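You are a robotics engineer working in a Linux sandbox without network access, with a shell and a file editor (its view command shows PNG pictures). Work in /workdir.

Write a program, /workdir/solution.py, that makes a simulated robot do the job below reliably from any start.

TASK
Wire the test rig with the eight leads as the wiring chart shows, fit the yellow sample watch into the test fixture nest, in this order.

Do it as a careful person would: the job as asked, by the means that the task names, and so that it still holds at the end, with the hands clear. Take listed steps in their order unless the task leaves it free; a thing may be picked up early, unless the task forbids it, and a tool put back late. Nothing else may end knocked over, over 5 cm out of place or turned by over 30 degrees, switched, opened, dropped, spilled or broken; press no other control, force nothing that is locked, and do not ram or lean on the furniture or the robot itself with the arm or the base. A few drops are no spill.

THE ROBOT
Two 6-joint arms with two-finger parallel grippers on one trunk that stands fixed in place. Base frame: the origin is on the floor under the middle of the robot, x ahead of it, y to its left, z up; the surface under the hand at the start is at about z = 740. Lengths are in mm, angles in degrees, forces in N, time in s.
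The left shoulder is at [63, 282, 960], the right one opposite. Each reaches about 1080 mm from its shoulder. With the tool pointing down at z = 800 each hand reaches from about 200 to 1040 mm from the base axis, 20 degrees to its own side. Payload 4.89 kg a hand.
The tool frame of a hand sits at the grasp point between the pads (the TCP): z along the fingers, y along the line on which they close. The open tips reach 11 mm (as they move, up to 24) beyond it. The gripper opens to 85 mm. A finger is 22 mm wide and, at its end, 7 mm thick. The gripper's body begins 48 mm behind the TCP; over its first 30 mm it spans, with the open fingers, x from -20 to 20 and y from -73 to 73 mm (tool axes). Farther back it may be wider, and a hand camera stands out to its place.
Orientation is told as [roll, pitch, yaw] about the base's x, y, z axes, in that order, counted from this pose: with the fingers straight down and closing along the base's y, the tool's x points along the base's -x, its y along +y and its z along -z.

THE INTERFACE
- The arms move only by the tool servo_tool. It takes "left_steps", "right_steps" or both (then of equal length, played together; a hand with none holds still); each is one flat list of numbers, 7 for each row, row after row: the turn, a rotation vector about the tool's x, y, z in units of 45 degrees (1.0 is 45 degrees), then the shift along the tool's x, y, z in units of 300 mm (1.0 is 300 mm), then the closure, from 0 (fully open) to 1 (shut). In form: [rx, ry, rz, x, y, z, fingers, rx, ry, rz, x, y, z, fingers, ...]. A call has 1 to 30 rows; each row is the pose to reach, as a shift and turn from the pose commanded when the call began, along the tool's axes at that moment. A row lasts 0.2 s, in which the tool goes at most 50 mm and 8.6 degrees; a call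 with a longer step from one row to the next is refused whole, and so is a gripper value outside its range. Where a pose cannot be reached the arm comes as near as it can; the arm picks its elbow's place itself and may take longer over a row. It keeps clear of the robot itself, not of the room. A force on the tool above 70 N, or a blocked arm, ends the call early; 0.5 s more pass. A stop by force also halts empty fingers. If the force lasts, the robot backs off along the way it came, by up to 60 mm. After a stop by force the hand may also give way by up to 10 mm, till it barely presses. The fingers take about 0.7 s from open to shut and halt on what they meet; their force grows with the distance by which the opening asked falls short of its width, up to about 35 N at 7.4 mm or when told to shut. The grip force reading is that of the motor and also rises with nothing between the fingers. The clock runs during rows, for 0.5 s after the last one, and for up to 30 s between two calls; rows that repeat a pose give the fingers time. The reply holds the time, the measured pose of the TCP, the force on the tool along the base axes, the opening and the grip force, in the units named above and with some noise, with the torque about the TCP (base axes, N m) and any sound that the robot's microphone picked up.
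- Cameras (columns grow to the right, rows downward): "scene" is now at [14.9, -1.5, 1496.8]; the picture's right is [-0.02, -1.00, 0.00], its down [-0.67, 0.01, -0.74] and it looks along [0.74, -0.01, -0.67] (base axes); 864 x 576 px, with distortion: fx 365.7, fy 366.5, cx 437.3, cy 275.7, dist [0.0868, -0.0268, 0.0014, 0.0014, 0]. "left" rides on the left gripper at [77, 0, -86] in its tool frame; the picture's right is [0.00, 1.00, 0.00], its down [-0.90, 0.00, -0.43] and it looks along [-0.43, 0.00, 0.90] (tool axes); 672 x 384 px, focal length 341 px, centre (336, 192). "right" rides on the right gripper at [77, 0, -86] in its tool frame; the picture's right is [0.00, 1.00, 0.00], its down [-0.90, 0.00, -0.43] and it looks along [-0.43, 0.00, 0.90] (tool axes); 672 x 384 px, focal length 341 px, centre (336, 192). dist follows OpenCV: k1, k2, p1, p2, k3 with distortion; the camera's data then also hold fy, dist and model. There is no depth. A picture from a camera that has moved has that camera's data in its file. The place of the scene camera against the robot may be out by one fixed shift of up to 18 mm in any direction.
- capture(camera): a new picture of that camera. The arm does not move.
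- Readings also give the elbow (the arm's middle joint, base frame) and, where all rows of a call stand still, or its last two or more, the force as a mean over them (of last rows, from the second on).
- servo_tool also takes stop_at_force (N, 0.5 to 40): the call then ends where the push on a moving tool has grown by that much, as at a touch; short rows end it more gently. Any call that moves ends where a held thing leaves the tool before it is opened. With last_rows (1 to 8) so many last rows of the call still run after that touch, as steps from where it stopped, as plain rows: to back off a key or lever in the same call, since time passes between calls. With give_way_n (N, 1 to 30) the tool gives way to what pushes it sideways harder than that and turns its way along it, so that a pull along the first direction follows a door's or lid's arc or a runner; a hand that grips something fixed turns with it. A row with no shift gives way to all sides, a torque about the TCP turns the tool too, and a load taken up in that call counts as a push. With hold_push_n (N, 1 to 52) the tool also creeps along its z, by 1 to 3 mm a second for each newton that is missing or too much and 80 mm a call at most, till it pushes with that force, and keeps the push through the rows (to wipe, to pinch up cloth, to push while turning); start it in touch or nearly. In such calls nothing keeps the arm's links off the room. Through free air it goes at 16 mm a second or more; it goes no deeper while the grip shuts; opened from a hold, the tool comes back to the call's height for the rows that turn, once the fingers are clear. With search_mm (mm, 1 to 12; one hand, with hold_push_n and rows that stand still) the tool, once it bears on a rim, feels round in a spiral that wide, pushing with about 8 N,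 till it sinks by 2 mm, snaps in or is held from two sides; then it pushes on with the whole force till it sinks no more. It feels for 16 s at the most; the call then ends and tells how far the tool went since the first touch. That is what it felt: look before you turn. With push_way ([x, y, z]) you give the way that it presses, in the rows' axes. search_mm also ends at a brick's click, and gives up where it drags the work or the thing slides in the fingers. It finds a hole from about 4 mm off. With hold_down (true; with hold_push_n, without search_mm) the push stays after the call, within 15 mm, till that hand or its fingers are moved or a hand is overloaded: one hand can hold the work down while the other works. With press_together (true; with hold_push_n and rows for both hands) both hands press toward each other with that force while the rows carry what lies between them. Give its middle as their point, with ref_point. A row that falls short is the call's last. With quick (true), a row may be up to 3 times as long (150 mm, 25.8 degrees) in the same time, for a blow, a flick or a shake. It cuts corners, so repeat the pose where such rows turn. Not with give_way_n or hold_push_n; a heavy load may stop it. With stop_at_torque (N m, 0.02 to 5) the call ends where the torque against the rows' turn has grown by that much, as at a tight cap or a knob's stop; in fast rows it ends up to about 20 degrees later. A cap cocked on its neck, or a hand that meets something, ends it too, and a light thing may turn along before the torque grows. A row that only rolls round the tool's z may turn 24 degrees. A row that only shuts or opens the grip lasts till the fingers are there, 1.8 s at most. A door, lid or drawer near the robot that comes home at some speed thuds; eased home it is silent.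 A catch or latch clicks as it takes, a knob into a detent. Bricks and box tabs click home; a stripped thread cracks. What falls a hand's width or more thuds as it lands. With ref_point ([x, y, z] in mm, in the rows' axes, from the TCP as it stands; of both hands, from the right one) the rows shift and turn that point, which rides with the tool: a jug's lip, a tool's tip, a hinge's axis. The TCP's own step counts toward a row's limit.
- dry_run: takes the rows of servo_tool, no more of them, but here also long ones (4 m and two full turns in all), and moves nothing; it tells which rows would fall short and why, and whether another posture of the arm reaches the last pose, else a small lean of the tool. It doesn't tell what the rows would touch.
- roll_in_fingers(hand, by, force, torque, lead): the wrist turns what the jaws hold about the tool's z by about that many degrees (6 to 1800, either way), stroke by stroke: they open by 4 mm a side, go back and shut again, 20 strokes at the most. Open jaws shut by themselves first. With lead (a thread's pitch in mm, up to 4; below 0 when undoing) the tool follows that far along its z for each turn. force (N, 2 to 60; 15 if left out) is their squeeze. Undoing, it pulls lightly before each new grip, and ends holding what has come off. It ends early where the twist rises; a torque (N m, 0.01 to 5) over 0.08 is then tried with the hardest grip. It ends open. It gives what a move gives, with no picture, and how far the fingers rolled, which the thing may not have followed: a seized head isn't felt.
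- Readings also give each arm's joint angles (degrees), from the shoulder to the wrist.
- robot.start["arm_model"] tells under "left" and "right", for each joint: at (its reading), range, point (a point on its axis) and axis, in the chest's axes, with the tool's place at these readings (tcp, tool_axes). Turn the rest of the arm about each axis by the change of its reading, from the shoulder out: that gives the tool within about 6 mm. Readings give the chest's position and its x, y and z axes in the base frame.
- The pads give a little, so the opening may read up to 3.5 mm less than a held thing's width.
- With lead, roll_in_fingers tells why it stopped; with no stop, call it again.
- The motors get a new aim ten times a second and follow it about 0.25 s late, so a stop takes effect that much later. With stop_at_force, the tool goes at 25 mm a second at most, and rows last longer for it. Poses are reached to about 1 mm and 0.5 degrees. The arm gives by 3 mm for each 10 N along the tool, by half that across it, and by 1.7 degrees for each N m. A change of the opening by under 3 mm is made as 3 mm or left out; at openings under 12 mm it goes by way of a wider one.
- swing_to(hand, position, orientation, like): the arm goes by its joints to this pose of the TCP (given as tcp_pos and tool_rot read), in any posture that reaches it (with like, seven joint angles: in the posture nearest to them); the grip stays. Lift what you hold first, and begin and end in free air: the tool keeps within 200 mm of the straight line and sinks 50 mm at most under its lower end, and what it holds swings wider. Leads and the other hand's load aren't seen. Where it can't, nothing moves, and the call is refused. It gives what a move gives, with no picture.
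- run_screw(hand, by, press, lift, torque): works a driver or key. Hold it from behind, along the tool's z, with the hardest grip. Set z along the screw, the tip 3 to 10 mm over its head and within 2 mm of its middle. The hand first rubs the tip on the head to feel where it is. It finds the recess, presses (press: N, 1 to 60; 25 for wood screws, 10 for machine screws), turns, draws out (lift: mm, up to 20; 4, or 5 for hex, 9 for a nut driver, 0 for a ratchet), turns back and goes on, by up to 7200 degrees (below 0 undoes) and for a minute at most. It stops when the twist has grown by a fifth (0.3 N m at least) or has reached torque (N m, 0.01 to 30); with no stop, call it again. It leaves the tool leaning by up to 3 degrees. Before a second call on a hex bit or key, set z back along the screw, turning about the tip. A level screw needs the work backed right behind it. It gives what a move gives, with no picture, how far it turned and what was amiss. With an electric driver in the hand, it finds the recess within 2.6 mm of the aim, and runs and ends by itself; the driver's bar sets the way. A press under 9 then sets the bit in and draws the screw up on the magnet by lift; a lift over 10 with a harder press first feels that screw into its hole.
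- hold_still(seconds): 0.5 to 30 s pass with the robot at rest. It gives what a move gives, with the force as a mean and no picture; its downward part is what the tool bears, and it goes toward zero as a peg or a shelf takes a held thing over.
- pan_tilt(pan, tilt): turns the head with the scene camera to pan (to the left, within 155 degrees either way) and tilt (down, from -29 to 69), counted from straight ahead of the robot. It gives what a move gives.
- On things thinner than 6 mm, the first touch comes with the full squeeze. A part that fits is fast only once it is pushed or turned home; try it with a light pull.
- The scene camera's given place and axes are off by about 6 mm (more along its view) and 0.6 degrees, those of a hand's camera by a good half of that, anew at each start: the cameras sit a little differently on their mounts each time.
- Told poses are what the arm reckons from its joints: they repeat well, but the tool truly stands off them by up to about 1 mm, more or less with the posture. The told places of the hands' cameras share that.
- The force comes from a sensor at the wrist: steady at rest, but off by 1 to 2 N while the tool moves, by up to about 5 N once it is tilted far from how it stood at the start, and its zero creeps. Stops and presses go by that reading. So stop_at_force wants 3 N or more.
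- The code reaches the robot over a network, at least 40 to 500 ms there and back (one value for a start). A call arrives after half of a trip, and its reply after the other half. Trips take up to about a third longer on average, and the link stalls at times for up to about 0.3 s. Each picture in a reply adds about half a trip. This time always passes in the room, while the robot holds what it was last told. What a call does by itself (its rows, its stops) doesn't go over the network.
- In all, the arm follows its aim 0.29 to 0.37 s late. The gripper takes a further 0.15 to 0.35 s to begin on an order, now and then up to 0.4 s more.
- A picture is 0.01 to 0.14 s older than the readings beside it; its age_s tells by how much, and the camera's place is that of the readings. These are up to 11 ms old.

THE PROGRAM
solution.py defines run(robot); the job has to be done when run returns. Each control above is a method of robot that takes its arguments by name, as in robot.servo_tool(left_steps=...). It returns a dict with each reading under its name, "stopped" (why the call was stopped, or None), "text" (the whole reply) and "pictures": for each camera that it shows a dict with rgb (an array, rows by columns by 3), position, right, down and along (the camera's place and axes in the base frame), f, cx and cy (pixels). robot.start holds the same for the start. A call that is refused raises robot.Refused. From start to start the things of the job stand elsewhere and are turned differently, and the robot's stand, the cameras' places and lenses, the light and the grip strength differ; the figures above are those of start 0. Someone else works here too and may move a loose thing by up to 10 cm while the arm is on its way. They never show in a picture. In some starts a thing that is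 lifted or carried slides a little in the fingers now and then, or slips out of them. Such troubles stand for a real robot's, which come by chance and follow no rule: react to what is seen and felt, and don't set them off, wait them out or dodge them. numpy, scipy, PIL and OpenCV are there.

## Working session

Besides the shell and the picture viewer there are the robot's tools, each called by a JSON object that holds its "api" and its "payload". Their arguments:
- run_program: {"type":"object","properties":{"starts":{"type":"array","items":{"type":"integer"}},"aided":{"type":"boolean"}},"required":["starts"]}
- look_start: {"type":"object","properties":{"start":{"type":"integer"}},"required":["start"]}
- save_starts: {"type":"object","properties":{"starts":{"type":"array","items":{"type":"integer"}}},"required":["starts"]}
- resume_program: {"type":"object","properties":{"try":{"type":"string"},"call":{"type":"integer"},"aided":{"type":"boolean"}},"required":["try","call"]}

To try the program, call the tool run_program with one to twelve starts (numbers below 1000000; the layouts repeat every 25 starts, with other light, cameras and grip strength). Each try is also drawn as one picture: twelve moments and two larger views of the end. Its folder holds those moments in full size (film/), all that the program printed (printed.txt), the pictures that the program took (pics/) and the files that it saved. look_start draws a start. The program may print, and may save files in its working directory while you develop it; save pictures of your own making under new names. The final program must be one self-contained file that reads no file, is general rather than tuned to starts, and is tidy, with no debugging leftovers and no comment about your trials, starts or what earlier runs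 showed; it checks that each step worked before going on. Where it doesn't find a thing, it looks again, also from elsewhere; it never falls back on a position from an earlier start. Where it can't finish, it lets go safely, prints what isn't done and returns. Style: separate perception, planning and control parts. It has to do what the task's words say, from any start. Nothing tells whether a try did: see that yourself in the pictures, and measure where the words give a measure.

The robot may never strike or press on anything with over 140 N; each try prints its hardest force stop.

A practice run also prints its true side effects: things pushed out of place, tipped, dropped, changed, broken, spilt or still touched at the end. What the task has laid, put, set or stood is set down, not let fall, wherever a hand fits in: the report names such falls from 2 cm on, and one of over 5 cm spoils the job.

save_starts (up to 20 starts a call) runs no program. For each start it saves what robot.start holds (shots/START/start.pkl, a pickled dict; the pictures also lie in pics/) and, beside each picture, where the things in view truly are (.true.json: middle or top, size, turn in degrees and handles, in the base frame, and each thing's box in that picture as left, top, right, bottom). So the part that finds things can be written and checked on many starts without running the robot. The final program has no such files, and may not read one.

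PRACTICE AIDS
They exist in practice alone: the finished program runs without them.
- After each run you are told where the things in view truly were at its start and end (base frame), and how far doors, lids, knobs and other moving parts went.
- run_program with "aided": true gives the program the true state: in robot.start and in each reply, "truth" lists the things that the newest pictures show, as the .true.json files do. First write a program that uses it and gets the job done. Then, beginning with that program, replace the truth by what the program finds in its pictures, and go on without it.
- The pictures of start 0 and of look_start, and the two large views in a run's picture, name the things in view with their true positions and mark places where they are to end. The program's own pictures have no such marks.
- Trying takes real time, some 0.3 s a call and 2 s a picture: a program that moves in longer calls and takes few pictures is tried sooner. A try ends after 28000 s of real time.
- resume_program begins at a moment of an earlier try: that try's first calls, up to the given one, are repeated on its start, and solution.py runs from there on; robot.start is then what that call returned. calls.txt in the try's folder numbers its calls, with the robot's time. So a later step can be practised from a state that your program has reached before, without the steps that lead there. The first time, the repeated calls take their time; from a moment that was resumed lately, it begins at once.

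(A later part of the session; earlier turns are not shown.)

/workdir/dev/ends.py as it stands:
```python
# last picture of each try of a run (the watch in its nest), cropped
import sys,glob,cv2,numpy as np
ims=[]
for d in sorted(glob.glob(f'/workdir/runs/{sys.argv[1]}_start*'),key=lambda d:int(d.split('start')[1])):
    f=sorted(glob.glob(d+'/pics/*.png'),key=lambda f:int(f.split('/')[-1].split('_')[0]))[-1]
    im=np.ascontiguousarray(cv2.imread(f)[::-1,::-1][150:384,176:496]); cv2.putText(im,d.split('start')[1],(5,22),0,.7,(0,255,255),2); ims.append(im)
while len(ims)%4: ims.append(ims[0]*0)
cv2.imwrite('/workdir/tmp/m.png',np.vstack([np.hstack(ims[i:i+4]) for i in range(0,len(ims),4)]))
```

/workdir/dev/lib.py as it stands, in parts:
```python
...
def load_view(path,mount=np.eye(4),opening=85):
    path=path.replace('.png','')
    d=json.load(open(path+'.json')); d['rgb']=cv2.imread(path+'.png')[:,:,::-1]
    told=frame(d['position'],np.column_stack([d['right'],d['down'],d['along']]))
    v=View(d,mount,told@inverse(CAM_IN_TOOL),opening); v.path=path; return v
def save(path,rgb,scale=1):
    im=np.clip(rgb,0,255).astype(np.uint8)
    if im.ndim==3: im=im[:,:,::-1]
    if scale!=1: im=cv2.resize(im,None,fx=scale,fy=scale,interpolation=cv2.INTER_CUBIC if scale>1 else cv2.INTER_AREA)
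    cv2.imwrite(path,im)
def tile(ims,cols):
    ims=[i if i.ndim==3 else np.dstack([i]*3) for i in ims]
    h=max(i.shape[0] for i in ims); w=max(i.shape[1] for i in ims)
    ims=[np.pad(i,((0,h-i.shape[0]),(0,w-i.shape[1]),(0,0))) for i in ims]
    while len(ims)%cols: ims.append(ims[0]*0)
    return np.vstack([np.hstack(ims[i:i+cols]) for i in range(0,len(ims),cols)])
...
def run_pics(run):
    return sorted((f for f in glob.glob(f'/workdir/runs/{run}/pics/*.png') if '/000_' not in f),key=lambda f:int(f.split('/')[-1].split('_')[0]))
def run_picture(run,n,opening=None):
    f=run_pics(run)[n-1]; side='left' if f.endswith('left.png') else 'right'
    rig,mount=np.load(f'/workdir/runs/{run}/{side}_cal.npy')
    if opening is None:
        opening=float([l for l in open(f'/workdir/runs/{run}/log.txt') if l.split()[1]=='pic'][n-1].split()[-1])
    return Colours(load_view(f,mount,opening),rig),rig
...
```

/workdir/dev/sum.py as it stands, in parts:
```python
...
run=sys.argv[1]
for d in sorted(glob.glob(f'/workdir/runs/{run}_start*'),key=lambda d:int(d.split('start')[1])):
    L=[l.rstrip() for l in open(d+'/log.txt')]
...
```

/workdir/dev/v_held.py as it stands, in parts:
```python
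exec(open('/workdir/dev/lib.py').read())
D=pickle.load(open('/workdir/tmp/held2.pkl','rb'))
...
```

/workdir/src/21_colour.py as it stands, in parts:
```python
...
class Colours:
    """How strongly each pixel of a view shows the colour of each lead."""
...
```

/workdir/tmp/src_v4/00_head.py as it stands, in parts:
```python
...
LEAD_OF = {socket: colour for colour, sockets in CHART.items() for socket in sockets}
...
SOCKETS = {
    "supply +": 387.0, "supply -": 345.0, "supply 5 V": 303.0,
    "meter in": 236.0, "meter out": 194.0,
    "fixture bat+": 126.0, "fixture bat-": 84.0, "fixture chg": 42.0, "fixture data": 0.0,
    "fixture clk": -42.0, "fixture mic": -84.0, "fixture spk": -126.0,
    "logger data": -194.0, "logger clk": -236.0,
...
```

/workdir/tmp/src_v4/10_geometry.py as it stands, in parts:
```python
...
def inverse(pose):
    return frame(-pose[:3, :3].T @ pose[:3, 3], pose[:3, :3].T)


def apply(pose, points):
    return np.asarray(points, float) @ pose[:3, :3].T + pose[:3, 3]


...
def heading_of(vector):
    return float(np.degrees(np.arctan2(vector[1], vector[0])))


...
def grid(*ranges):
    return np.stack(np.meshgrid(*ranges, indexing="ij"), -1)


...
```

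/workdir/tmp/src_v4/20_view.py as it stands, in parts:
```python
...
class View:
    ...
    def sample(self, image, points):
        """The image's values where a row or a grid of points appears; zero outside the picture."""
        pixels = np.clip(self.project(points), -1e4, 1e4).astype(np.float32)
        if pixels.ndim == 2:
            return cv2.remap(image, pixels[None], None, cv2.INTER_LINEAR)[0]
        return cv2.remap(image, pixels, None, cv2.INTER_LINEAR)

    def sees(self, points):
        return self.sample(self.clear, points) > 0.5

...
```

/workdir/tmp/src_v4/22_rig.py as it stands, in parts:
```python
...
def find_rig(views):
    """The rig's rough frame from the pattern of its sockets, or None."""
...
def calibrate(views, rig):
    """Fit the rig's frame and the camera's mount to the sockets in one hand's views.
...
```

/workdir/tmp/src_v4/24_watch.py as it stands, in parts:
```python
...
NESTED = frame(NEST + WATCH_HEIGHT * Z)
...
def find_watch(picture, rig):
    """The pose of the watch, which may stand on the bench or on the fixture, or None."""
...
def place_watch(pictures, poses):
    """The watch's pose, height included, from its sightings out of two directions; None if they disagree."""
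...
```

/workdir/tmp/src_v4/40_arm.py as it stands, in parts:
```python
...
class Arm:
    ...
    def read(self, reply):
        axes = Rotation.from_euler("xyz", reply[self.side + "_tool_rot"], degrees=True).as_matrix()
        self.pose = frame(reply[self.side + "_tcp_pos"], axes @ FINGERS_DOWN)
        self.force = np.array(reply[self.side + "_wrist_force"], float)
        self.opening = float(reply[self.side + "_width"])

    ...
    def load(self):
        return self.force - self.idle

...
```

{"api": "run_program", "payload": {"starts": [12,13,14,15,16,17,18,19,20,21,22,23]}}

```text
start 12: the program ran to its end; ended at 1629 s after 657 calls; force stops 0; side effects: none; picture: runs/022_start12/film.png
truly, at the start (base frame, mm): red lead middle [858.0, 248.0, 776.0]; red plug middle [765.0, 274.0, 747.0], turned -88.0 degrees; red plug middle [770.0, 239.0, 747.0], turned -89.0 degrees; black lead middle [783.0, 88.0, 743.0]; black plug middle [674.0, 96.0, 747.0], turned -83.0 degrees; black plug middle [680.0, 53.0, 747.0], turned -83.0 degrees; yellow lead middle [784.0, 317.0, 743.0]; yellow plug middle [689.0, 371.0, 747.0], turned -108.0 degrees; yellow plug middle [675.0, 329.0, 747.0], turned -108.0 degrees; orange lead middle [842.0, 177.0, 743.0]; orange plug middle [740.0, 169.0, 747.0], turned -71.0 degrees; orange plug middle [755.0, 127.0, 747.0], turned -71.0 degrees; blue lead middle [853.0, -199.0, 743.0]; blue plug middle [761.0, -169.0, 747.0], turned -65.0 degrees; blue plug middle [780.0, -209.0, 747.0], turned -65.0 degrees; white lead middle [770.0, -52.0, 743.0]
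truly, at the end (base frame, mm): red lead middle [792.0, 345.0, 750.0]; red plug middle [886.0, 271.0, 770.0], turned 90.0 degrees; red plug middle [885.0, 422.0, 769.0], turned 90.0 degrees; black lead middle [807.0, 251.0, 758.0]; black plug middle [886.0, 119.0, 770.0], turned 90.0 degrees; black plug middle [886.0, 380.0, 770.0], turned 90.0 degrees; yellow lead middle [807.0, 206.0, 753.0]; yellow plug middle [886.0, 77.0, 770.0], turned 90.0 degrees; yellow plug middle [885.0, 337.0, 770.0], turned 92.0 degrees; orange lead middle [788.0, 199.0, 753.0]; orange plug middle [886.0, 161.0, 770.0], turned 90.0 degrees; orange plug middle [886.0, 229.0, 770.0], turned 90.0 degrees; blue lead middle [800.0, -47.0, 753.0]; blue plug middle [888.0, -159.0, 770.0], turned 90.0 degrees; blue plug middle [888.0, 35.0, 770.0], turned 90.0 degrees; white lead middle [791.0, -102.0, 755.0]
All eight leads are wired and the watch is in its nest.

start 13: the program ran to its end; ended at 1622 s after 642 calls; force stops 0; side effects: none; picture: runs/022_start13/film.png
truly, at the start (base frame, mm): red lead middle [807.0, 293.0, 743.0]; red plug middle [699.0, 300.0, 747.0], turned -82.0 degrees; red plug middle [705.0, 256.0, 747.0], turned -82.0 degrees; black lead middle [853.0, 91.0, 743.0]; black plug middle [763.0, 118.0, 747.0], turned -85.0 degrees; black plug middle [766.0, 74.0, 747.0], turned -85.0 degrees; yellow lead middle [839.0, 375.0, 744.0]; yellow plug middle [743.0, 401.0, 747.0], turned -98.0 degrees; yellow plug middle [736.0, 358.0, 747.0], turned -98.0 degrees; orange lead middle [836.0, 198.0, 743.0]; orange plug middle [745.0, 199.0, 747.0], turned -90.0 degrees; orange plug middle [746.0, 155.0, 747.0], turned -90.0 degrees; blue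 lead middle [857.0, -212.0, 743.0]; blue plug middle [762.0, -215.0, 747.0], turned -70.0 degrees; blue plug middle [777.0, -257.0, 747.0], turned -70.0 degrees; white lead middle [818.0, -14.0, 743.0]
truly, at the end (base frame, mm): red lead middle [786.0, 349.0, 754.0]; red plug middle [886.0, 271.0, 770.0], turned 90.0 degrees; red plug middle [886.0, 422.0, 770.0], turned 91.0 degrees; black lead middle [812.0, 250.0, 751.0]; black plug middle [886.0, 119.0, 770.0], turned 89.0 degrees; black plug middle [886.0, 380.0, 770.0], turned 91.0 degrees; yellow lead middle [809.0, 207.0, 755.0]; yellow plug middle [886.0, 77.0, 770.0], turned 89.0 degrees; yellow plug middle [886.0, 338.0, 770.0], turned 90.0 degrees; orange lead middle [795.0, 176.0, 752.0]; orange plug middle [884.0, 161.0, 770.0], turned 90.0 degrees; orange plug middle [885.0, 229.0, 770.0], turned 90.0 degrees; blue lead middle [799.0, -56.0, 752.0]; blue plug middle [888.0, -159.0, 770.0], turned 89.0 degrees; blue plug middle [887.0, 35.0, 770.0], turned 91.0 degrees; white lead middle [792.0, -104.0, 751.0]
All eight leads are wired and the watch is in its nest.

start 14: the program ran to its end; ended at 1435 s after 620 calls; force stops 0; side effects: none; picture: runs/022_start14/film.png
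truly, at the start (base frame, mm): red lead middle [852.0, 226.0, 743.0]; red plug middle [765.0, 268.0, 747.0], turned -82.0 degrees; red plug middle [771.0, 224.0, 747.0], turned -82.0 degrees; black lead middle [849.0, -26.0, 744.0]; black plug middle [764.0, 23.0, 747.0], turned -107.0 degrees; black plug middle [752.0, -19.0, 747.0], turned -107.0 degrees; yellow lead middle [783.0, 388.0, 743.0]; yellow plug middle [672.0, 393.0, 747.0], turned -72.0 degrees; yellow plug middle [686.0, 351.0, 747.0], turned -72.0 degrees; orange lead middle [773.0, 153.0, 743.0]; orange plug middle [665.0, 171.0, 747.0], turned -88.0 degrees; orange plug middle [667.0, 127.0, 747.0], turned -88.0 degrees; blue lead middle [851.0, -300.0, 746.0]; blue plug middle [766.0, -248.0, 747.0], turned -109.0 degrees; blue plug middle [752.0, -290.0, 747.0], turned -109.0 degrees; white lead middle [769.0, -19.0, 743.0]
truly, at the end (base frame, mm): red lead middle [803.0, 313.0, 752.0]; red plug middle [886.0, 221.0, 770.0], turned 90.0 degrees; red plug middle [886.0, 372.0, 770.0], turned 90.0 degrees; black lead middle [809.0, 197.0, 757.0]; black plug middle [886.0, 69.0, 770.0], turned 90.0 degrees; black plug middle [886.0, 330.0, 770.0], turned 91.0 degrees; yellow lead middle [807.0, 158.0, 757.0]; yellow plug middle [886.0, 27.0, 770.0], turned 90.0 degrees; yellow plug middle [886.0, 288.0, 770.0], turned 90.0 degrees; orange lead middle [783.0, 137.0, 751.0]; orange plug middle [886.0, 111.0, 770.0], turned 90.0 degrees; orange plug middle [886.0, 179.0, 770.0], turned 90.0 degrees; blue lead middle [796.0, -112.0, 752.0]; blue plug middle [888.0, -209.0, 770.0], turned 89.0 degrees; blue plug middle [888.0, -15.0, 770.0], turned 90.0 degrees; white lead middle [792.0, -155.0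, 753.0]
All eight leads are wired and the watch is in its nest.

start 15: the program ran to its end; ended at 1665 s after 668 calls; force stops 0; side effects: none; picture: runs/022_start15/film.png
truly, at the start (base frame, mm): red lead middle [841.0, 234.0, 743.0]; red plug middle [750.0, 279.0, 747.0], turned -72.0 degrees; red plug middle [764.0, 237.0, 747.0], turned -72.0 degrees; black lead middle [852.0, -20.0, 744.0]; black plug middle [768.0, 23.0, 747.0], turned -104.0 degrees; black plug middle [757.0, -19.0, 747.0], turned -104.0 degrees; yellow lead middle [872.0, 445.0, 743.0]; yellow plug middle [764.0, 437.0, 747.0], turned -74.0 degrees; yellow plug middle [775.0, 395.0, 747.0], turned -74.0 degrees; orange lead middle [791.0, 159.0, 743.0]; orange plug middle [685.0, 180.0, 747.0], turned -90.0 degrees; orange plug middle [685.0, 136.0, 747.0], turned -90.0 degrees; blue lead middle [836.0, -304.0, 744.0]; blue plug middle [742.0, -252.0, 747.0], turned -108.0 degrees; blue plug middle [728.0, -294.0, 747.0], turned -108.0 degrees; white lead middle [785.0, -16.0, 743.0]
truly, at the end (base frame, mm): red lead middle [801.0, 314.0, 754.0]; red plug middle [886.0, 221.0, 770.0], turned 90.0 degrees; red plug middle [885.0, 372.0, 771.0], turned 92.0 degrees; black lead middle [811.0, 197.0, 752.0]; black plug middle [886.0, 69.0, 770.0], turned 90.0 degrees; black plug middle [884.0, 329.0, 770.0], turned 92.0 degrees; yellow lead middle [807.0, 157.0, 759.0]; yellow plug middle [886.0, 27.0, 770.0], turned 89.0 degrees; yellow plug middle [886.0, 288.0, 770.0], turned 90.0 degrees; orange lead middle [782.0, 151.0, 752.0]; orange plug middle [886.0, 111.0, 770.0], turned 90.0 degrees; orange plug middle [885.0, 179.0, 770.0], turned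 90.0 degrees; blue lead middle [792.0, -112.0, 751.0]; blue plug middle [888.0, -209.0, 770.0], turned 90.0 degrees; blue plug middle [887.0, -15.0, 770.0], turned 91.0 degrees; white lead middle [791.0, -153.0, 755.0]
All eight leads are wired and the watch is in its nest.

start 16: the program ran to its end; ended at 1521 s after 605 calls; force stops 0; side effects: none; picture: runs/022_start16/film.png
truly, at the start (base frame, mm): red lead middle [769.0, 201.0, 743.0]; red plug middle [659.0, 195.0, 747.0], turned -70.0 degrees; red plug middle [674.0, 154.0, 747.0], turned -70.0 degrees; black lead middle [791.0, -1.0, 743.0]; black plug middle [682.0, 9.0, 747.0], turned -84.0 degrees; black plug middle [687.0, -35.0, 747.0], turned -84.0 degrees; yellow lead middle [859.0, 266.0, 744.0]; yellow plug middle [779.0, 280.0, 747.0], turned -98.0 degrees; yellow plug middle [773.0, 237.0, 747.0], turned -98.0 degrees; orange lead middle [857.0, 76.0, 744.0]; orange plug middle [789.0, 103.0, 747.0], turned -117.0 degrees; orange plug middle [769.0, 65.0, 747.0], turned -117.0 degrees; blue lead middle [781.0, -357.0, 743.0]; blue plug middle [683.0, -304.0, 747.0], turned -107.0 degrees; blue plug middle [670.0, -346.0, 747.0], turned -107.0 degrees; white lead middle [838.0, -119.0, 743.0]
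truly, at the end (base frame, mm): red lead middle [786.0, 249.0, 754.0]; red plug middle [886.0, 171.0, 770.0], turned 90.0 degrees; red plug middle [885.0, 322.0, 770.0], turned 90.0 degrees; black lead middle [808.0, 149.0, 755.0]; black plug middle [886.0, 19.0, 770.0], turned 89.0 degrees; black plug middle [886.0, 280.0, 770.0], turned 90.0 degrees; yellow lead middle [812.0, 106.0, 756.0]; yellow plug middle [885.0, -23.0, 770.0], turned 89.0 degrees; yellow plug middle [886.0, 238.0, 770.0], turned 91.0 degrees; orange lead middle [805.0, 73.0, 751.0]; orange plug middle [886.0, 61.0, 770.0], turned 90.0 degrees; orange plug middle [886.0, 129.0, 770.0], turned 90.0 degrees; blue lead middle [791.0, -162.0, 754.0]; blue plug middle [887.0, -259.0, 770.0], turned 90.0 degrees; blue plug middle [887.0, -65.0, 770.0], turned 90.0 degrees; white lead middle [794.0, -214.0, 752.0]
All eight leads are wired and the watch is in its nest.

start 17: the program ran to its end; ended at 1521 s after 651 calls; force stops 0; side effects: none; picture: runs/022_start17/film.png
truly, at the start (base frame, mm): red lead middle [854.0, 156.0, 743.0]; red plug middle [778.0, 133.0, 747.0], turned -96.0 degrees; red plug middle [773.0, 89.0, 747.0], turned -96.0 degrees; black lead middle [843.0, 40.0, 743.0]; black plug middle [741.0, 38.0, 747.0], turned -56.0 degrees; black plug middle [766.0, 2.0, 747.0], turned -56.0 degrees; yellow lead middle [856.0, 315.0, 743.0]; yellow plug middle [766.0, 312.0, 747.0], turned -76.0 degrees; yellow plug middle [777.0, 269.0, 747.0], turned -76.0 degrees; orange lead middle [763.0, 68.0, 749.0]; orange plug middle [664.0, 106.0, 747.0], turned -103.0 degrees; orange plug middle [654.0, 64.0, 747.0], turned -103.0 degrees; blue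 lead middle [783.0, -235.0, 745.0]; blue plug middle [670.0, -253.0, 747.0], turned -71.0 degrees; blue plug middle [691.0, -293.0, 747.0], turned -71.0 degrees; white lead middle [827.0, -73.0, 743.0]
truly, at the end (base frame, mm): red lead middle [793.0, 275.0, 755.0]; red plug middle [886.0, 221.0, 770.0], turned 90.0 degrees; red plug middle [886.0, 372.0, 770.0], turned 90.0 degrees; black lead middle [810.0, 203.0, 752.0]; black plug middle [886.0, 69.0, 770.0], turned 90.0 degrees; black plug middle [886.0, 330.0, 770.0], turned 91.0 degrees; yellow lead middle [812.0, 158.0, 753.0]; yellow plug middle [884.0, 27.0, 770.0], turned 89.0 degrees; yellow plug middle [886.0, 288.0, 770.0], turned 90.0 degrees; orange lead middle [782.0, 149.0, 755.0]; orange plug middle [886.0, 111.0, 770.0], turned 90.0 degrees; orange plug middle [886.0, 179.0, 770.0], turned 90.0 degrees; blue lead middle [791.0, -112.0, 755.0]; blue plug middle [888.0, -209.0, 770.0], turned 91.0 degrees; blue plug middle [886.0, -15.0, 770.0], turned 90.0 degrees; white lead middle [792.0, -161.0, 754.0]
All eight leads are wired and the watch is in its nest.

start 18: the program ran to its end; ended at 1606 s after 666 calls; force stops 0; side effects: none; picture: runs/022_start18/film.png
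truly, at the start (base frame, mm): red lead middle [829.0, 292.0, 743.0]; red plug middle [729.0, 248.0, 747.0], turned -55.0 degrees; red plug middle [755.0, 212.0, 747.0], turned -55.0 degrees; black lead middle [826.0, 30.0, 743.0]; black plug middle [725.0, 55.0, 747.0], turned -99.0 degrees; black plug middle [718.0, 11.0, 747.0], turned -99.0 degrees; yellow lead middle [874.0, 403.0, 747.0]; yellow plug middle [789.0, 358.0, 747.0], turned -70.0 degrees; yellow plug middle [803.0, 317.0, 747.0], turned -70.0 degrees; orange lead middle [862.0, 141.0, 743.0]; orange plug middle [783.0, 155.0, 747.0], turned -63.0 degrees; orange plug middle [802.0, 116.0, 747.0], turned -63.0 degrees; blue lead middle [787.0, -262.0, 743.0]; blue plug middle [679.0, -242.0, 747.0], turned -89.0 degrees; blue plug middle [679.0, -286.0, 747.0], turned -89.0 degrees; white lead middle [802.0, -33.0, 743.0]
truly, at the end (base frame, mm): red lead middle [787.0, 295.0, 753.0]; red plug middle [885.0, 221.0, 770.0], turned 90.0 degrees; red plug middle [886.0, 372.0, 770.0], turned 90.0 degrees; black lead middle [807.0, 200.0, 755.0]; black plug middle [885.0, 69.0, 770.0], turned 90.0 degrees; black plug middle [886.0, 330.0, 770.0], turned 90.0 degrees; yellow lead middle [808.0, 155.0, 756.0]; yellow plug middle [886.0, 27.0, 770.0], turned 90.0 degrees; yellow plug middle [886.0, 288.0, 770.0], turned 91.0 degrees; orange lead middle [817.0, 171.0, 752.0]; orange plug middle [885.0, 111.0, 770.0], turned 90.0 degrees; orange plug middle [886.0, 179.0, 770.0], turned 90.0 degrees; blue lead middle [791.0, -111.0, 754.0]; blue plug middle [888.0, -209.0, 770.0], turned 90.0 degrees; blue plug middle [887.0, -15.0, 770.0], turned 90.0 degrees; white lead middle [791.0, -156.0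, 754.0]
All eight leads are wired and the watch is in its nest.

start 19: the program ran to its end; ended at 1433 s after 622 calls; force stops 0; side effects: none; picture: runs/022_start19/film.png
truly, at the start (base frame, mm): red lead middle [790.0, 216.0, 743.0]; red plug middle [682.0, 229.0, 747.0], turned -85.0 degrees; red plug middle [686.0, 185.0, 747.0], turned -85.0 degrees; black lead middle [858.0, 48.0, 777.0]; black plug middle [760.0, 65.0, 747.0], turned -82.0 degrees; black plug middle [766.0, 22.0, 747.0], turned -82.0 degrees; yellow lead middle [764.0, 332.0, 743.0]; yellow plug middle [656.0, 313.0, 747.0], turned -69.0 degrees; yellow plug middle [672.0, 272.0, 747.0], turned -69.0 degrees; orange lead middle [777.0, 63.0, 743.0]; orange plug middle [678.0, 110.0, 747.0], turned -104.0 degrees; orange plug middle [668.0, 67.0, 747.0], turned -104.0 degrees; blue lead middle [789.0, -258.0, 743.0]; blue plug middle [686.0, -216.0, 747.0], turned -101.0 degrees; blue plug middle [678.0, -260.0, 747.0], turned -101.0 degrees; white lead middle [837.0, -70.0, 748.0]
truly, at the end (base frame, mm): red lead middle [786.0, 295.0, 755.0]; red plug middle [885.0, 221.0, 770.0], turned 90.0 degrees; red plug middle [886.0, 372.0, 770.0], turned 90.0 degrees; black lead middle [808.0, 203.0, 752.0]; black plug middle [884.0, 70.0, 769.0], turned 90.0 degrees; black plug middle [886.0, 330.0, 770.0], turned 91.0 degrees; yellow lead middle [807.0, 158.0, 758.0]; yellow plug middle [886.0, 27.0, 770.0], turned 89.0 degrees; yellow plug middle [886.0, 288.0, 770.0], turned 91.0 degrees; orange lead middle [782.0, 150.0, 753.0]; orange plug middle [886.0, 111.0, 770.0], turned 90.0 degrees; orange plug middle [885.0, 179.0, 770.0], turned 90.0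 degrees; blue lead middle [792.0, -110.0, 753.0]; blue plug middle [888.0, -209.0, 770.0], turned 90.0 degrees; blue plug middle [888.0, -15.0, 770.0], turned 90.0 degrees; white lead middle [819.0, -153.0, 755.0]
All eight leads are wired and the watch is in its nest.

start 20: the program ran to its end; ended at 1800 s after 691 calls; force stops 0; side effects: none; picture: runs/022_start20/film.png
truly, at the start (base frame, mm): red lead middle [847.0, 225.0, 743.0]; red plug middle [775.0, 286.0, 747.0], turned -88.0 degrees; red plug middle [776.0, 242.0, 747.0], turned -88.0 degrees; black lead middle [837.0, 60.0, 744.0]; black plug middle [747.0, 126.0, 747.0], turned -91.0 degrees; black plug middle [745.0, 79.0, 747.0], turned -91.0 degrees; yellow lead middle [796.0, 319.0, 743.0]; yellow plug middle [700.0, 370.0, 747.0], turned -106.0 degrees; yellow plug middle [687.0, 328.0, 747.0], turned -106.0 degrees; orange lead middle [757.0, 67.0, 743.0]; orange plug middle [650.0, 87.0, 747.0], turned -89.0 degrees; orange plug middle [650.0, 43.0, 747.0], turned -89.0 degrees; blue lead middle [834.0, -267.0, 743.0]; blue plug middle [741.0, -234.0, 747.0], turned -112.0 degrees; blue plug middle [724.0, -275.0, 747.0], turned -112.0 degrees; white lead middle [849.0, -59.0, 743.0]
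truly, at the end (base frame, mm): red lead middle [809.0, 317.0, 754.0]; red plug middle [886.0, 221.0, 770.0], turned 90.0 degrees; red plug middle [886.0, 372.0, 770.0], turned 91.0 degrees; black lead middle [809.0, 203.0, 753.0]; black plug middle [886.0, 69.0, 770.0], turned 90.0 degrees; black plug middle [886.0, 330.0, 770.0], turned 90.0 degrees; yellow lead middle [808.0, 157.0, 754.0]; yellow plug middle [886.0, 27.0, 770.0], turned 90.0 degrees; yellow plug middle [885.0, 288.0, 770.0], turned 91.0 degrees; orange lead middle [781.0, 140.0, 754.0]; orange plug middle [885.0, 111.0, 770.0], turned 90.0 degrees; orange plug middle [886.0, 179.0, 770.0], turned 90.0 degrees; blue lead middle [795.0, -117.0, 769.0]; blue plug middle [888.0, -15.0, 770.0], turned 90.0 degrees; blue plug middle [887.0, -209.0, 770.0], turned -82.0 degrees; white lead middle [805.0, -146.0, 751.0]
All eight leads are wired and the watch is in its nest.

start 21: the program ran to its end; ended at 1620 s after 660 calls; force stops 0; side effects: none; picture: runs/022_start21/film.png
truly, at the start (base frame, mm): red lead middle [788.0, 210.0, 743.0]; red plug middle [706.0, 281.0, 747.0], turned -116.0 degrees; red plug middle [684.0, 242.0, 747.0], turned -117.0 degrees; black lead middle [885.0, 144.0, 777.0]; black plug middle [804.0, 121.0, 747.0], turned -78.0 degrees; black plug middle [816.0, 77.0, 747.0], turned -76.0 degrees; yellow lead middle [832.0, 385.0, 743.0]; yellow plug middle [729.0, 421.0, 747.0], turned -88.0 degrees; yellow plug middle [731.0, 377.0, 747.0], turned -88.0 degrees; orange lead middle [825.0, 181.0, 744.0]; orange plug middle [718.0, 186.0, 747.0], turned -82.0 degrees; orange plug middle [722.0, 140.0, 747.0], turned -81.0 degrees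; blue lead middle [784.0, -241.0, 743.0]; blue plug middle [687.0, -190.0, 747.0], turned -110.0 degrees; blue plug middle [672.0, -231.0, 747.0], turned -110.0 degrees; white lead middle [808.0, 60.0, 743.0]
truly, at the end (base frame, mm): red lead middle [787.0, 349.0, 753.0]; red plug middle [886.0, 271.0, 770.0], turned 90.0 degrees; red plug middle [886.0, 422.0, 770.0], turned 90.0 degrees; black lead middle [815.0, 249.0, 759.0]; black plug middle [886.0, 380.0, 770.0], turned 90.0 degrees; black plug middle [886.0, 119.0, 770.0], turned 92.0 degrees; yellow lead middle [807.0, 209.0, 757.0]; yellow plug middle [886.0, 77.0, 770.0], turned 89.0 degrees; yellow plug middle [885.0, 338.0, 770.0], turned 91.0 degrees; orange lead middle [782.0, 197.0, 752.0]; orange plug middle [886.0, 161.0, 770.0], turned 90.0 degrees; orange plug middle [886.0, 229.0, 770.0], turned 90.0 degrees; blue lead middle [792.0, -64.0, 753.0]; blue plug middle [888.0, -159.0, 770.0], turned 90.0 degrees; blue plug middle [888.0, 35.0, 770.0], turned 90.0 degrees; white lead middle [791.0, -102.0, 756.0]
All eight leads are wired and the watch is in its nest.

start 22: the program ran to its end; ended at 1641 s after 643 calls; force stops 0; side effects: none; picture: runs/022_start22/film.png
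truly, at the start (base frame, mm): red lead middle [820.0, 152.0, 743.0]; red plug middle [710.0, 157.0, 747.0], turned -84.0 degrees; red plug middle [720.0, 115.0, 747.0], turned -81.0 degrees; black lead middle [822.0, -84.0, 743.0]; black plug middle [722.0, -42.0, 747.0], turned -101.0 degrees; black plug middle [713.0, -85.0, 747.0], turned -101.0 degrees; yellow lead middle [808.0, 234.0, 743.0]; yellow plug middle [700.0, 251.0, 747.0], turned -91.0 degrees; yellow plug middle [702.0, 212.0, 747.0], turned -87.0 degrees; orange lead middle [795.0, 70.0, 743.0]; orange plug middle [687.0, 63.0, 747.0], turned -75.0 degrees; orange plug middle [698.0, 21.0, 747.0], turned -75.0 degrees; blue lead middle [798.0, -298.0, 743.0]; blue plug middle [691.0, -326.0, 747.0], turned -64.0 degrees; blue plug middle [710.0, -366.0, 747.0], turned -64.0 degrees; white lead middle [847.0, -174.0, 744.0]
truly, at the end (base frame, mm): red lead middle [787.0, 199.0, 752.0]; red plug middle [886.0, 121.0, 770.0], turned 89.0 degrees; red plug middle [886.0, 272.0, 770.0], turned 90.0 degrees; black lead middle [806.0, 99.0, 758.0]; black plug middle [886.0, -31.0, 770.0], turned 89.0 degrees; black plug middle [886.0, 230.0, 770.0], turned 90.0 degrees; yellow lead middle [807.0, 59.0, 758.0]; yellow plug middle [886.0, -73.0, 770.0], turned 89.0 degrees; yellow plug middle [886.0, 188.0, 770.0], turned 91.0 degrees; orange lead middle [782.0, 55.0, 752.0]; orange plug middle [884.0, 11.0, 770.0], turned 90.0 degrees; orange plug middle [885.0, 79.0, 770.0], turned 90.0 degrees; blue lead middle [791.0, -212.0, 754.0]; blue plug middle [888.0, -309.0, 770.0], turned 90.0 degrees; blue plug middle [887.0, -115.0, 770.0], turned 90.0 degrees; white lead middle [799.0, -256.0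, 753.0]
All eight leads are wired and the watch is in its nest.

start 23: the program ran to its end; ended at 1628 s after 638 calls; force stops 0; side effects: none; picture: runs/022_start23/film.png
truly, at the start (base frame, mm): red lead middle [863.0, 227.0, 743.0]; red plug middle [794.0, 237.0, 747.0], turned -111.0 degrees; red plug middle [778.0, 196.0, 747.0], turned -111.0 degrees; black lead middle [819.0, 44.0, 743.0]; black plug middle [715.0, 74.0, 747.0], turned -95.0 degrees; black plug middle [711.0, 30.0, 747.0], turned -95.0 degrees; yellow lead middle [772.0, 359.0, 743.0]; yellow plug middle [662.0, 363.0, 747.0], turned -77.0 degrees; yellow plug middle [672.0, 320.0, 747.0], turned -77.0 degrees; orange lead middle [768.0, 165.0, 743.0]; orange plug middle [662.0, 200.0, 747.0], turned -79.0 degrees; orange plug middle [670.0, 157.0, 747.0], turned -79.0 degrees; blue lead middle [870.0, -307.0, 784.0]; blue plug middle [785.0, -266.0, 747.0], turned -100.0 degrees; blue plug middle [778.0, -310.0, 747.0], turned -100.0 degrees; white lead middle [781.0, -30.0, 743.0]
truly, at the end (base frame, mm): red lead middle [798.0, 279.0, 754.0]; red plug middle [885.0, 222.0, 770.0], turned 88.0 degrees; red plug middle [886.0, 372.0, 770.0], turned 91.0 degrees; black lead middle [807.0, 200.0, 754.0]; black plug middle [886.0, 69.0, 770.0], turned 89.0 degrees; black plug middle [885.0, 329.0, 770.0], turned 92.0 degrees; yellow lead middle [806.0, 157.0, 755.0]; yellow plug middle [884.0, 27.0, 770.0], turned 89.0 degrees; yellow plug middle [885.0, 287.0, 770.0], turned 92.0 degrees; orange lead middle [790.0, 175.0, 754.0]; orange plug middle [885.0, 111.0, 770.0], turned 90.0 degrees; orange plug middle [885.0, 179.0, 771.0], turned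 90.0 degrees; blue lead middle [794.0, -109.0, 751.0]; blue plug middle [888.0, -209.0, 770.0], turned 90.0 degrees; blue plug middle [888.0, -15.0, 770.0], turned 90.0 degrees; white lead middle [790.0, -155.0, 754.0]
All eight leads are wired and the watch is in its nest.
```

```bash
cd /workdir && cat > dev/verify.py <<'EOF'
exec(open('/workdir/dev/lib.py').read())
run=sys.argv[1]; charts=[]; strips=[]
for d in sorted(glob.glob(f'/workdir/runs/{run}_start*'),key=lambda d:int(d.split('start')[1])):
    name=os.path.basename(d); R=run_pics(name); s=d.split('start')[1]
    rig0=find_rig([load_view(f'{d}/pics/000_{side}.png') for side in ('left','right')])
    cal={}
    for side in ('left','right'):
        V=[load_view(f) for f in R if f.endswith(side+'.png')][:7]; cal[side]=calibrate(V,rig0)
    pickle.dump(cal,open(f'/workdir/tmp/cal_{name}.pkl','wb'))
    # the last ten survey pictures, laid on the plane of the sockets' axes
    S=[]
    for f in R[::-1]:
        side='left' if f.endswith('left.png') else 'right'; rig,mount=cal[side]; v=load_view(f,mount)
        local=inverse(rig)@v.tool
        if abs(local[0,3]+188)<4 and abs(local[2,3]-165)<4: S.append((v,rig))
        if len(S)==10: break
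    best=None
    for v,rig in S:
        cells=apply(rig,grid(np.arange(8,-52,-.6),np.arange(410,-370,-.5),[0.])[:,:,0])
        dist=np.where(v.sees(cells),np.linalg.norm(cells-v.eye,axis=-1),np.inf); im=v.sample(v.rgb,cells)
        if best is None: best,out=dist,im
        else: out[dist<best]=im[dist<best]; best=np.minimum(best,dist)
    out=np.ascontiguousarray(np.clip(out,0,255).astype(np.uint8)); cv2.putText(out,s,(2,92),0,.6,(0,255,255),2); strips.append(out)
    # the watch, from the last two pictures
    side='left' if R[-1].endswith('left.png') else 'right'; rig,mount=cal[side]
    P=[Colours(load_view(f,mount,45),rig) for f in R[-2:]]; w=place_watch(P,[find_watch(p,rig) for p in P])
    print(s,len(R),'pics; watch off nest',(inverse(rig@NESTED)@w)[:3,3].round(1),'heading',round(heading_of(w[:3,0])),'tilt',round(np.degrees(np.arccos(min(w[2,2],1)))))
head=np.full((22,strips[0].shape[1],3),255,np.uint8)
for k,y in SOCKETS.items(): cv2.putText(head,LEAD_OF[k],(int((410-y)*2)-26,16),0,.5,(0,0,0),1)
save('/workdir/tmp/strips.png',np.vstack([head,*strips]))
EOF
python3 dev/verify.py 022; python3 dev/ends.py 022; rm -f log.txt
```

```text
12 176 pics; watch off nest [ 0.7 -0.3 -0.3] heading 0 tilt 0
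13 174 pics; watch off nest [ 0.1 -0.  -0.1] heading 1 tilt 0
14 167 pics; watch off nest [-0.7  0.1  0.1] heading 0 tilt 0
15 181 pics; watch off nest [ 0.   0.7 -0.6] heading 0 tilt 0
16 167 pics; watch off nest [ 0.1  0.  -0.4] heading 1 tilt 0
17 174 pics; watch off nest [ 0.1 -0.   1.1] heading 0 tilt 0
18 181 pics; watch off nest [-0.6  0.6 -0.1] heading 1 tilt 0
19 167 pics; watch off nest [-1.1  0.2 -0.1] heading 0 tilt 0
20 188 pics; watch off nest [-0.2 -0.2 -0.4] heading 0 tilt 0
21 181 pics; watch off nest [ 0.8 -0.  -0.6] heading -1 tilt 0
22 174 pics; watch off nest [-0.5  1.  -0.2] heading 1 tilt 0
23 174 pics; watch off nest [ 1.1  0.3 -0.2] heading 1 tilt 0
```

View /workdir/tmp/strips.png

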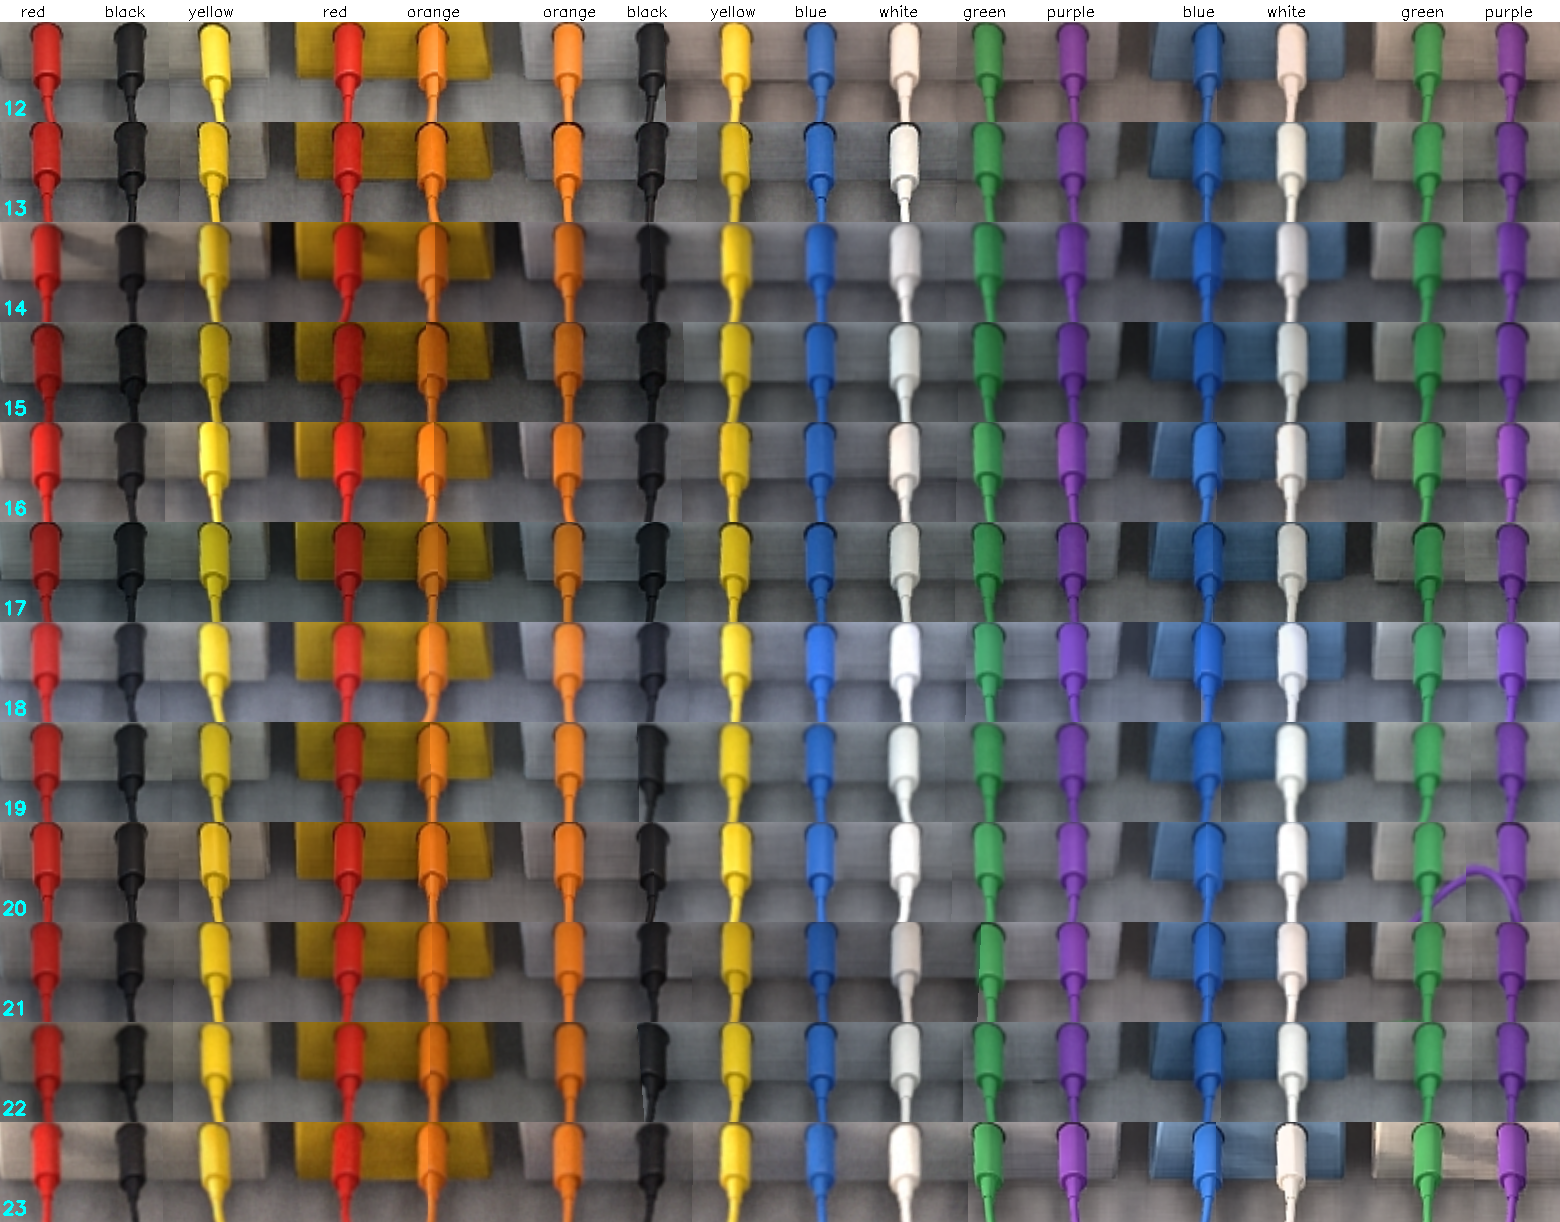

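View /workdir/tmp/m.png

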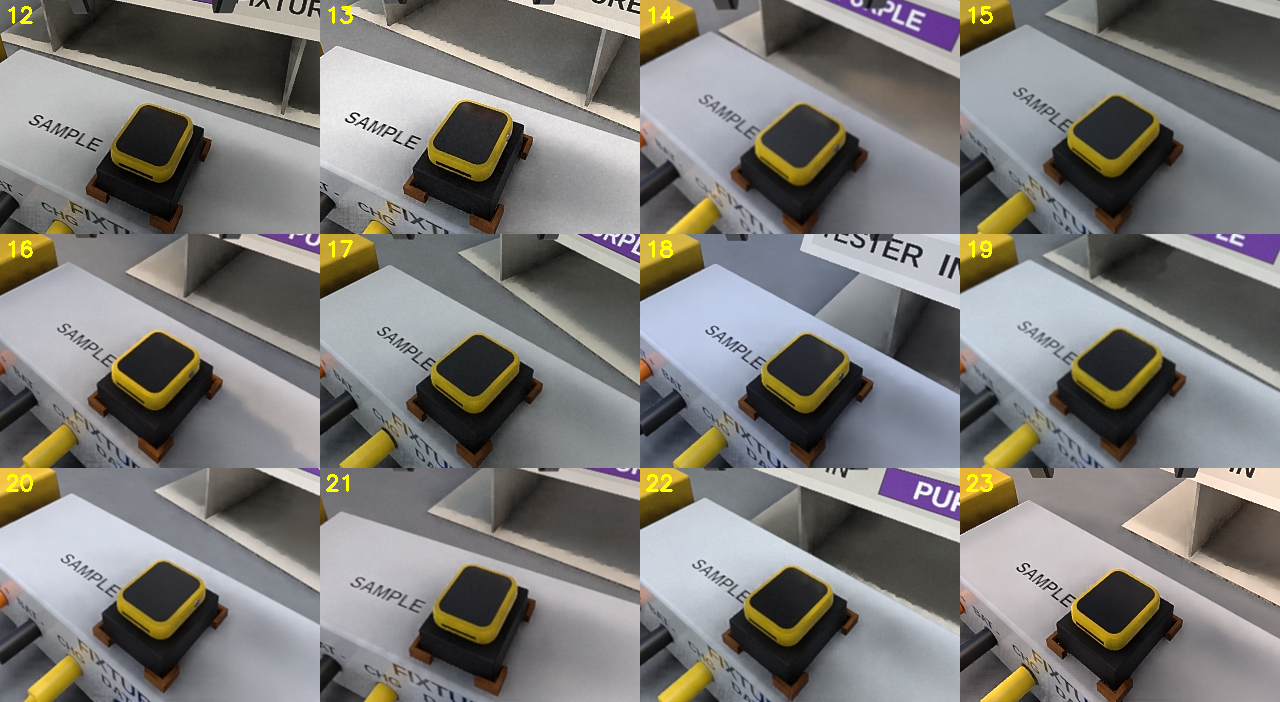

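```bash
cd /workdir && cat > dev/charts.py <<'EOF'
exec(open('/workdir/dev/lib.py').read())
ims=[];labels=[]
for d in sorted(glob.glob(f'/workdir/runs/{sys.argv[1]}_start*'),key=lambda d:int(d.split('start')[1])):
    name=os.path.basename(d); s=d.split('start')[1]; cal=pickle.load(open(f'/workdir/tmp/cal_{name}.pkl','rb'))
    im=cv2.imread(d+'/pics/000_scene.png')[:,:,::-1]; j=json.load(open(d+'/pics/000_scene.json'))
    R=np.array([j['right'],j['down'],j['along']]); p=R@(apply(cal['left'][0],[175,0,175])-np.array(j['position']))
    u,v=int(j['cx']+j['f']*p[0]/p[2]),int(j['cy']+j['f']*p[1]/p[2])
    c=cv2.resize(np.ascontiguousarray(im[max(v-50,0):v+50,u-80:u+80]),None,fx=2.5,fy=2.5,interpolation=cv2.INTER_LANCZOS4); cv2.putText(c,s,(3,20),0,.7,(255,0,0),2); ims.append(c)
    F=run_pics(name); best=None
    for f in F[7:12]+F[19:24]:
        rig,mount=cal['left' if f.endswith('left.png') else 'right']; v=load_view(f,mount)
        cells=apply(rig,grid([0.],np.arange(420,-380,-.5),np.arange(62,-12,-.75))[0].swapaxes(0,1))
        dist=np.where(v.sees(cells),np.linalg.norm(cells-v.eye,axis=-1),np.inf); x=v.sample(v.rgb,cells)
        if best is None: best,out=dist,x
        else: out[dist<best]=x[dist<best]; best=np.minimum(best,dist)
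    labels.append(out)
save('/workdir/tmp/m.png',tile(ims,4)); save('/workdir/tmp/labels.png',np.vstack(labels))
EOF
python3 dev/charts.py 022
```

```text
(no output)
```

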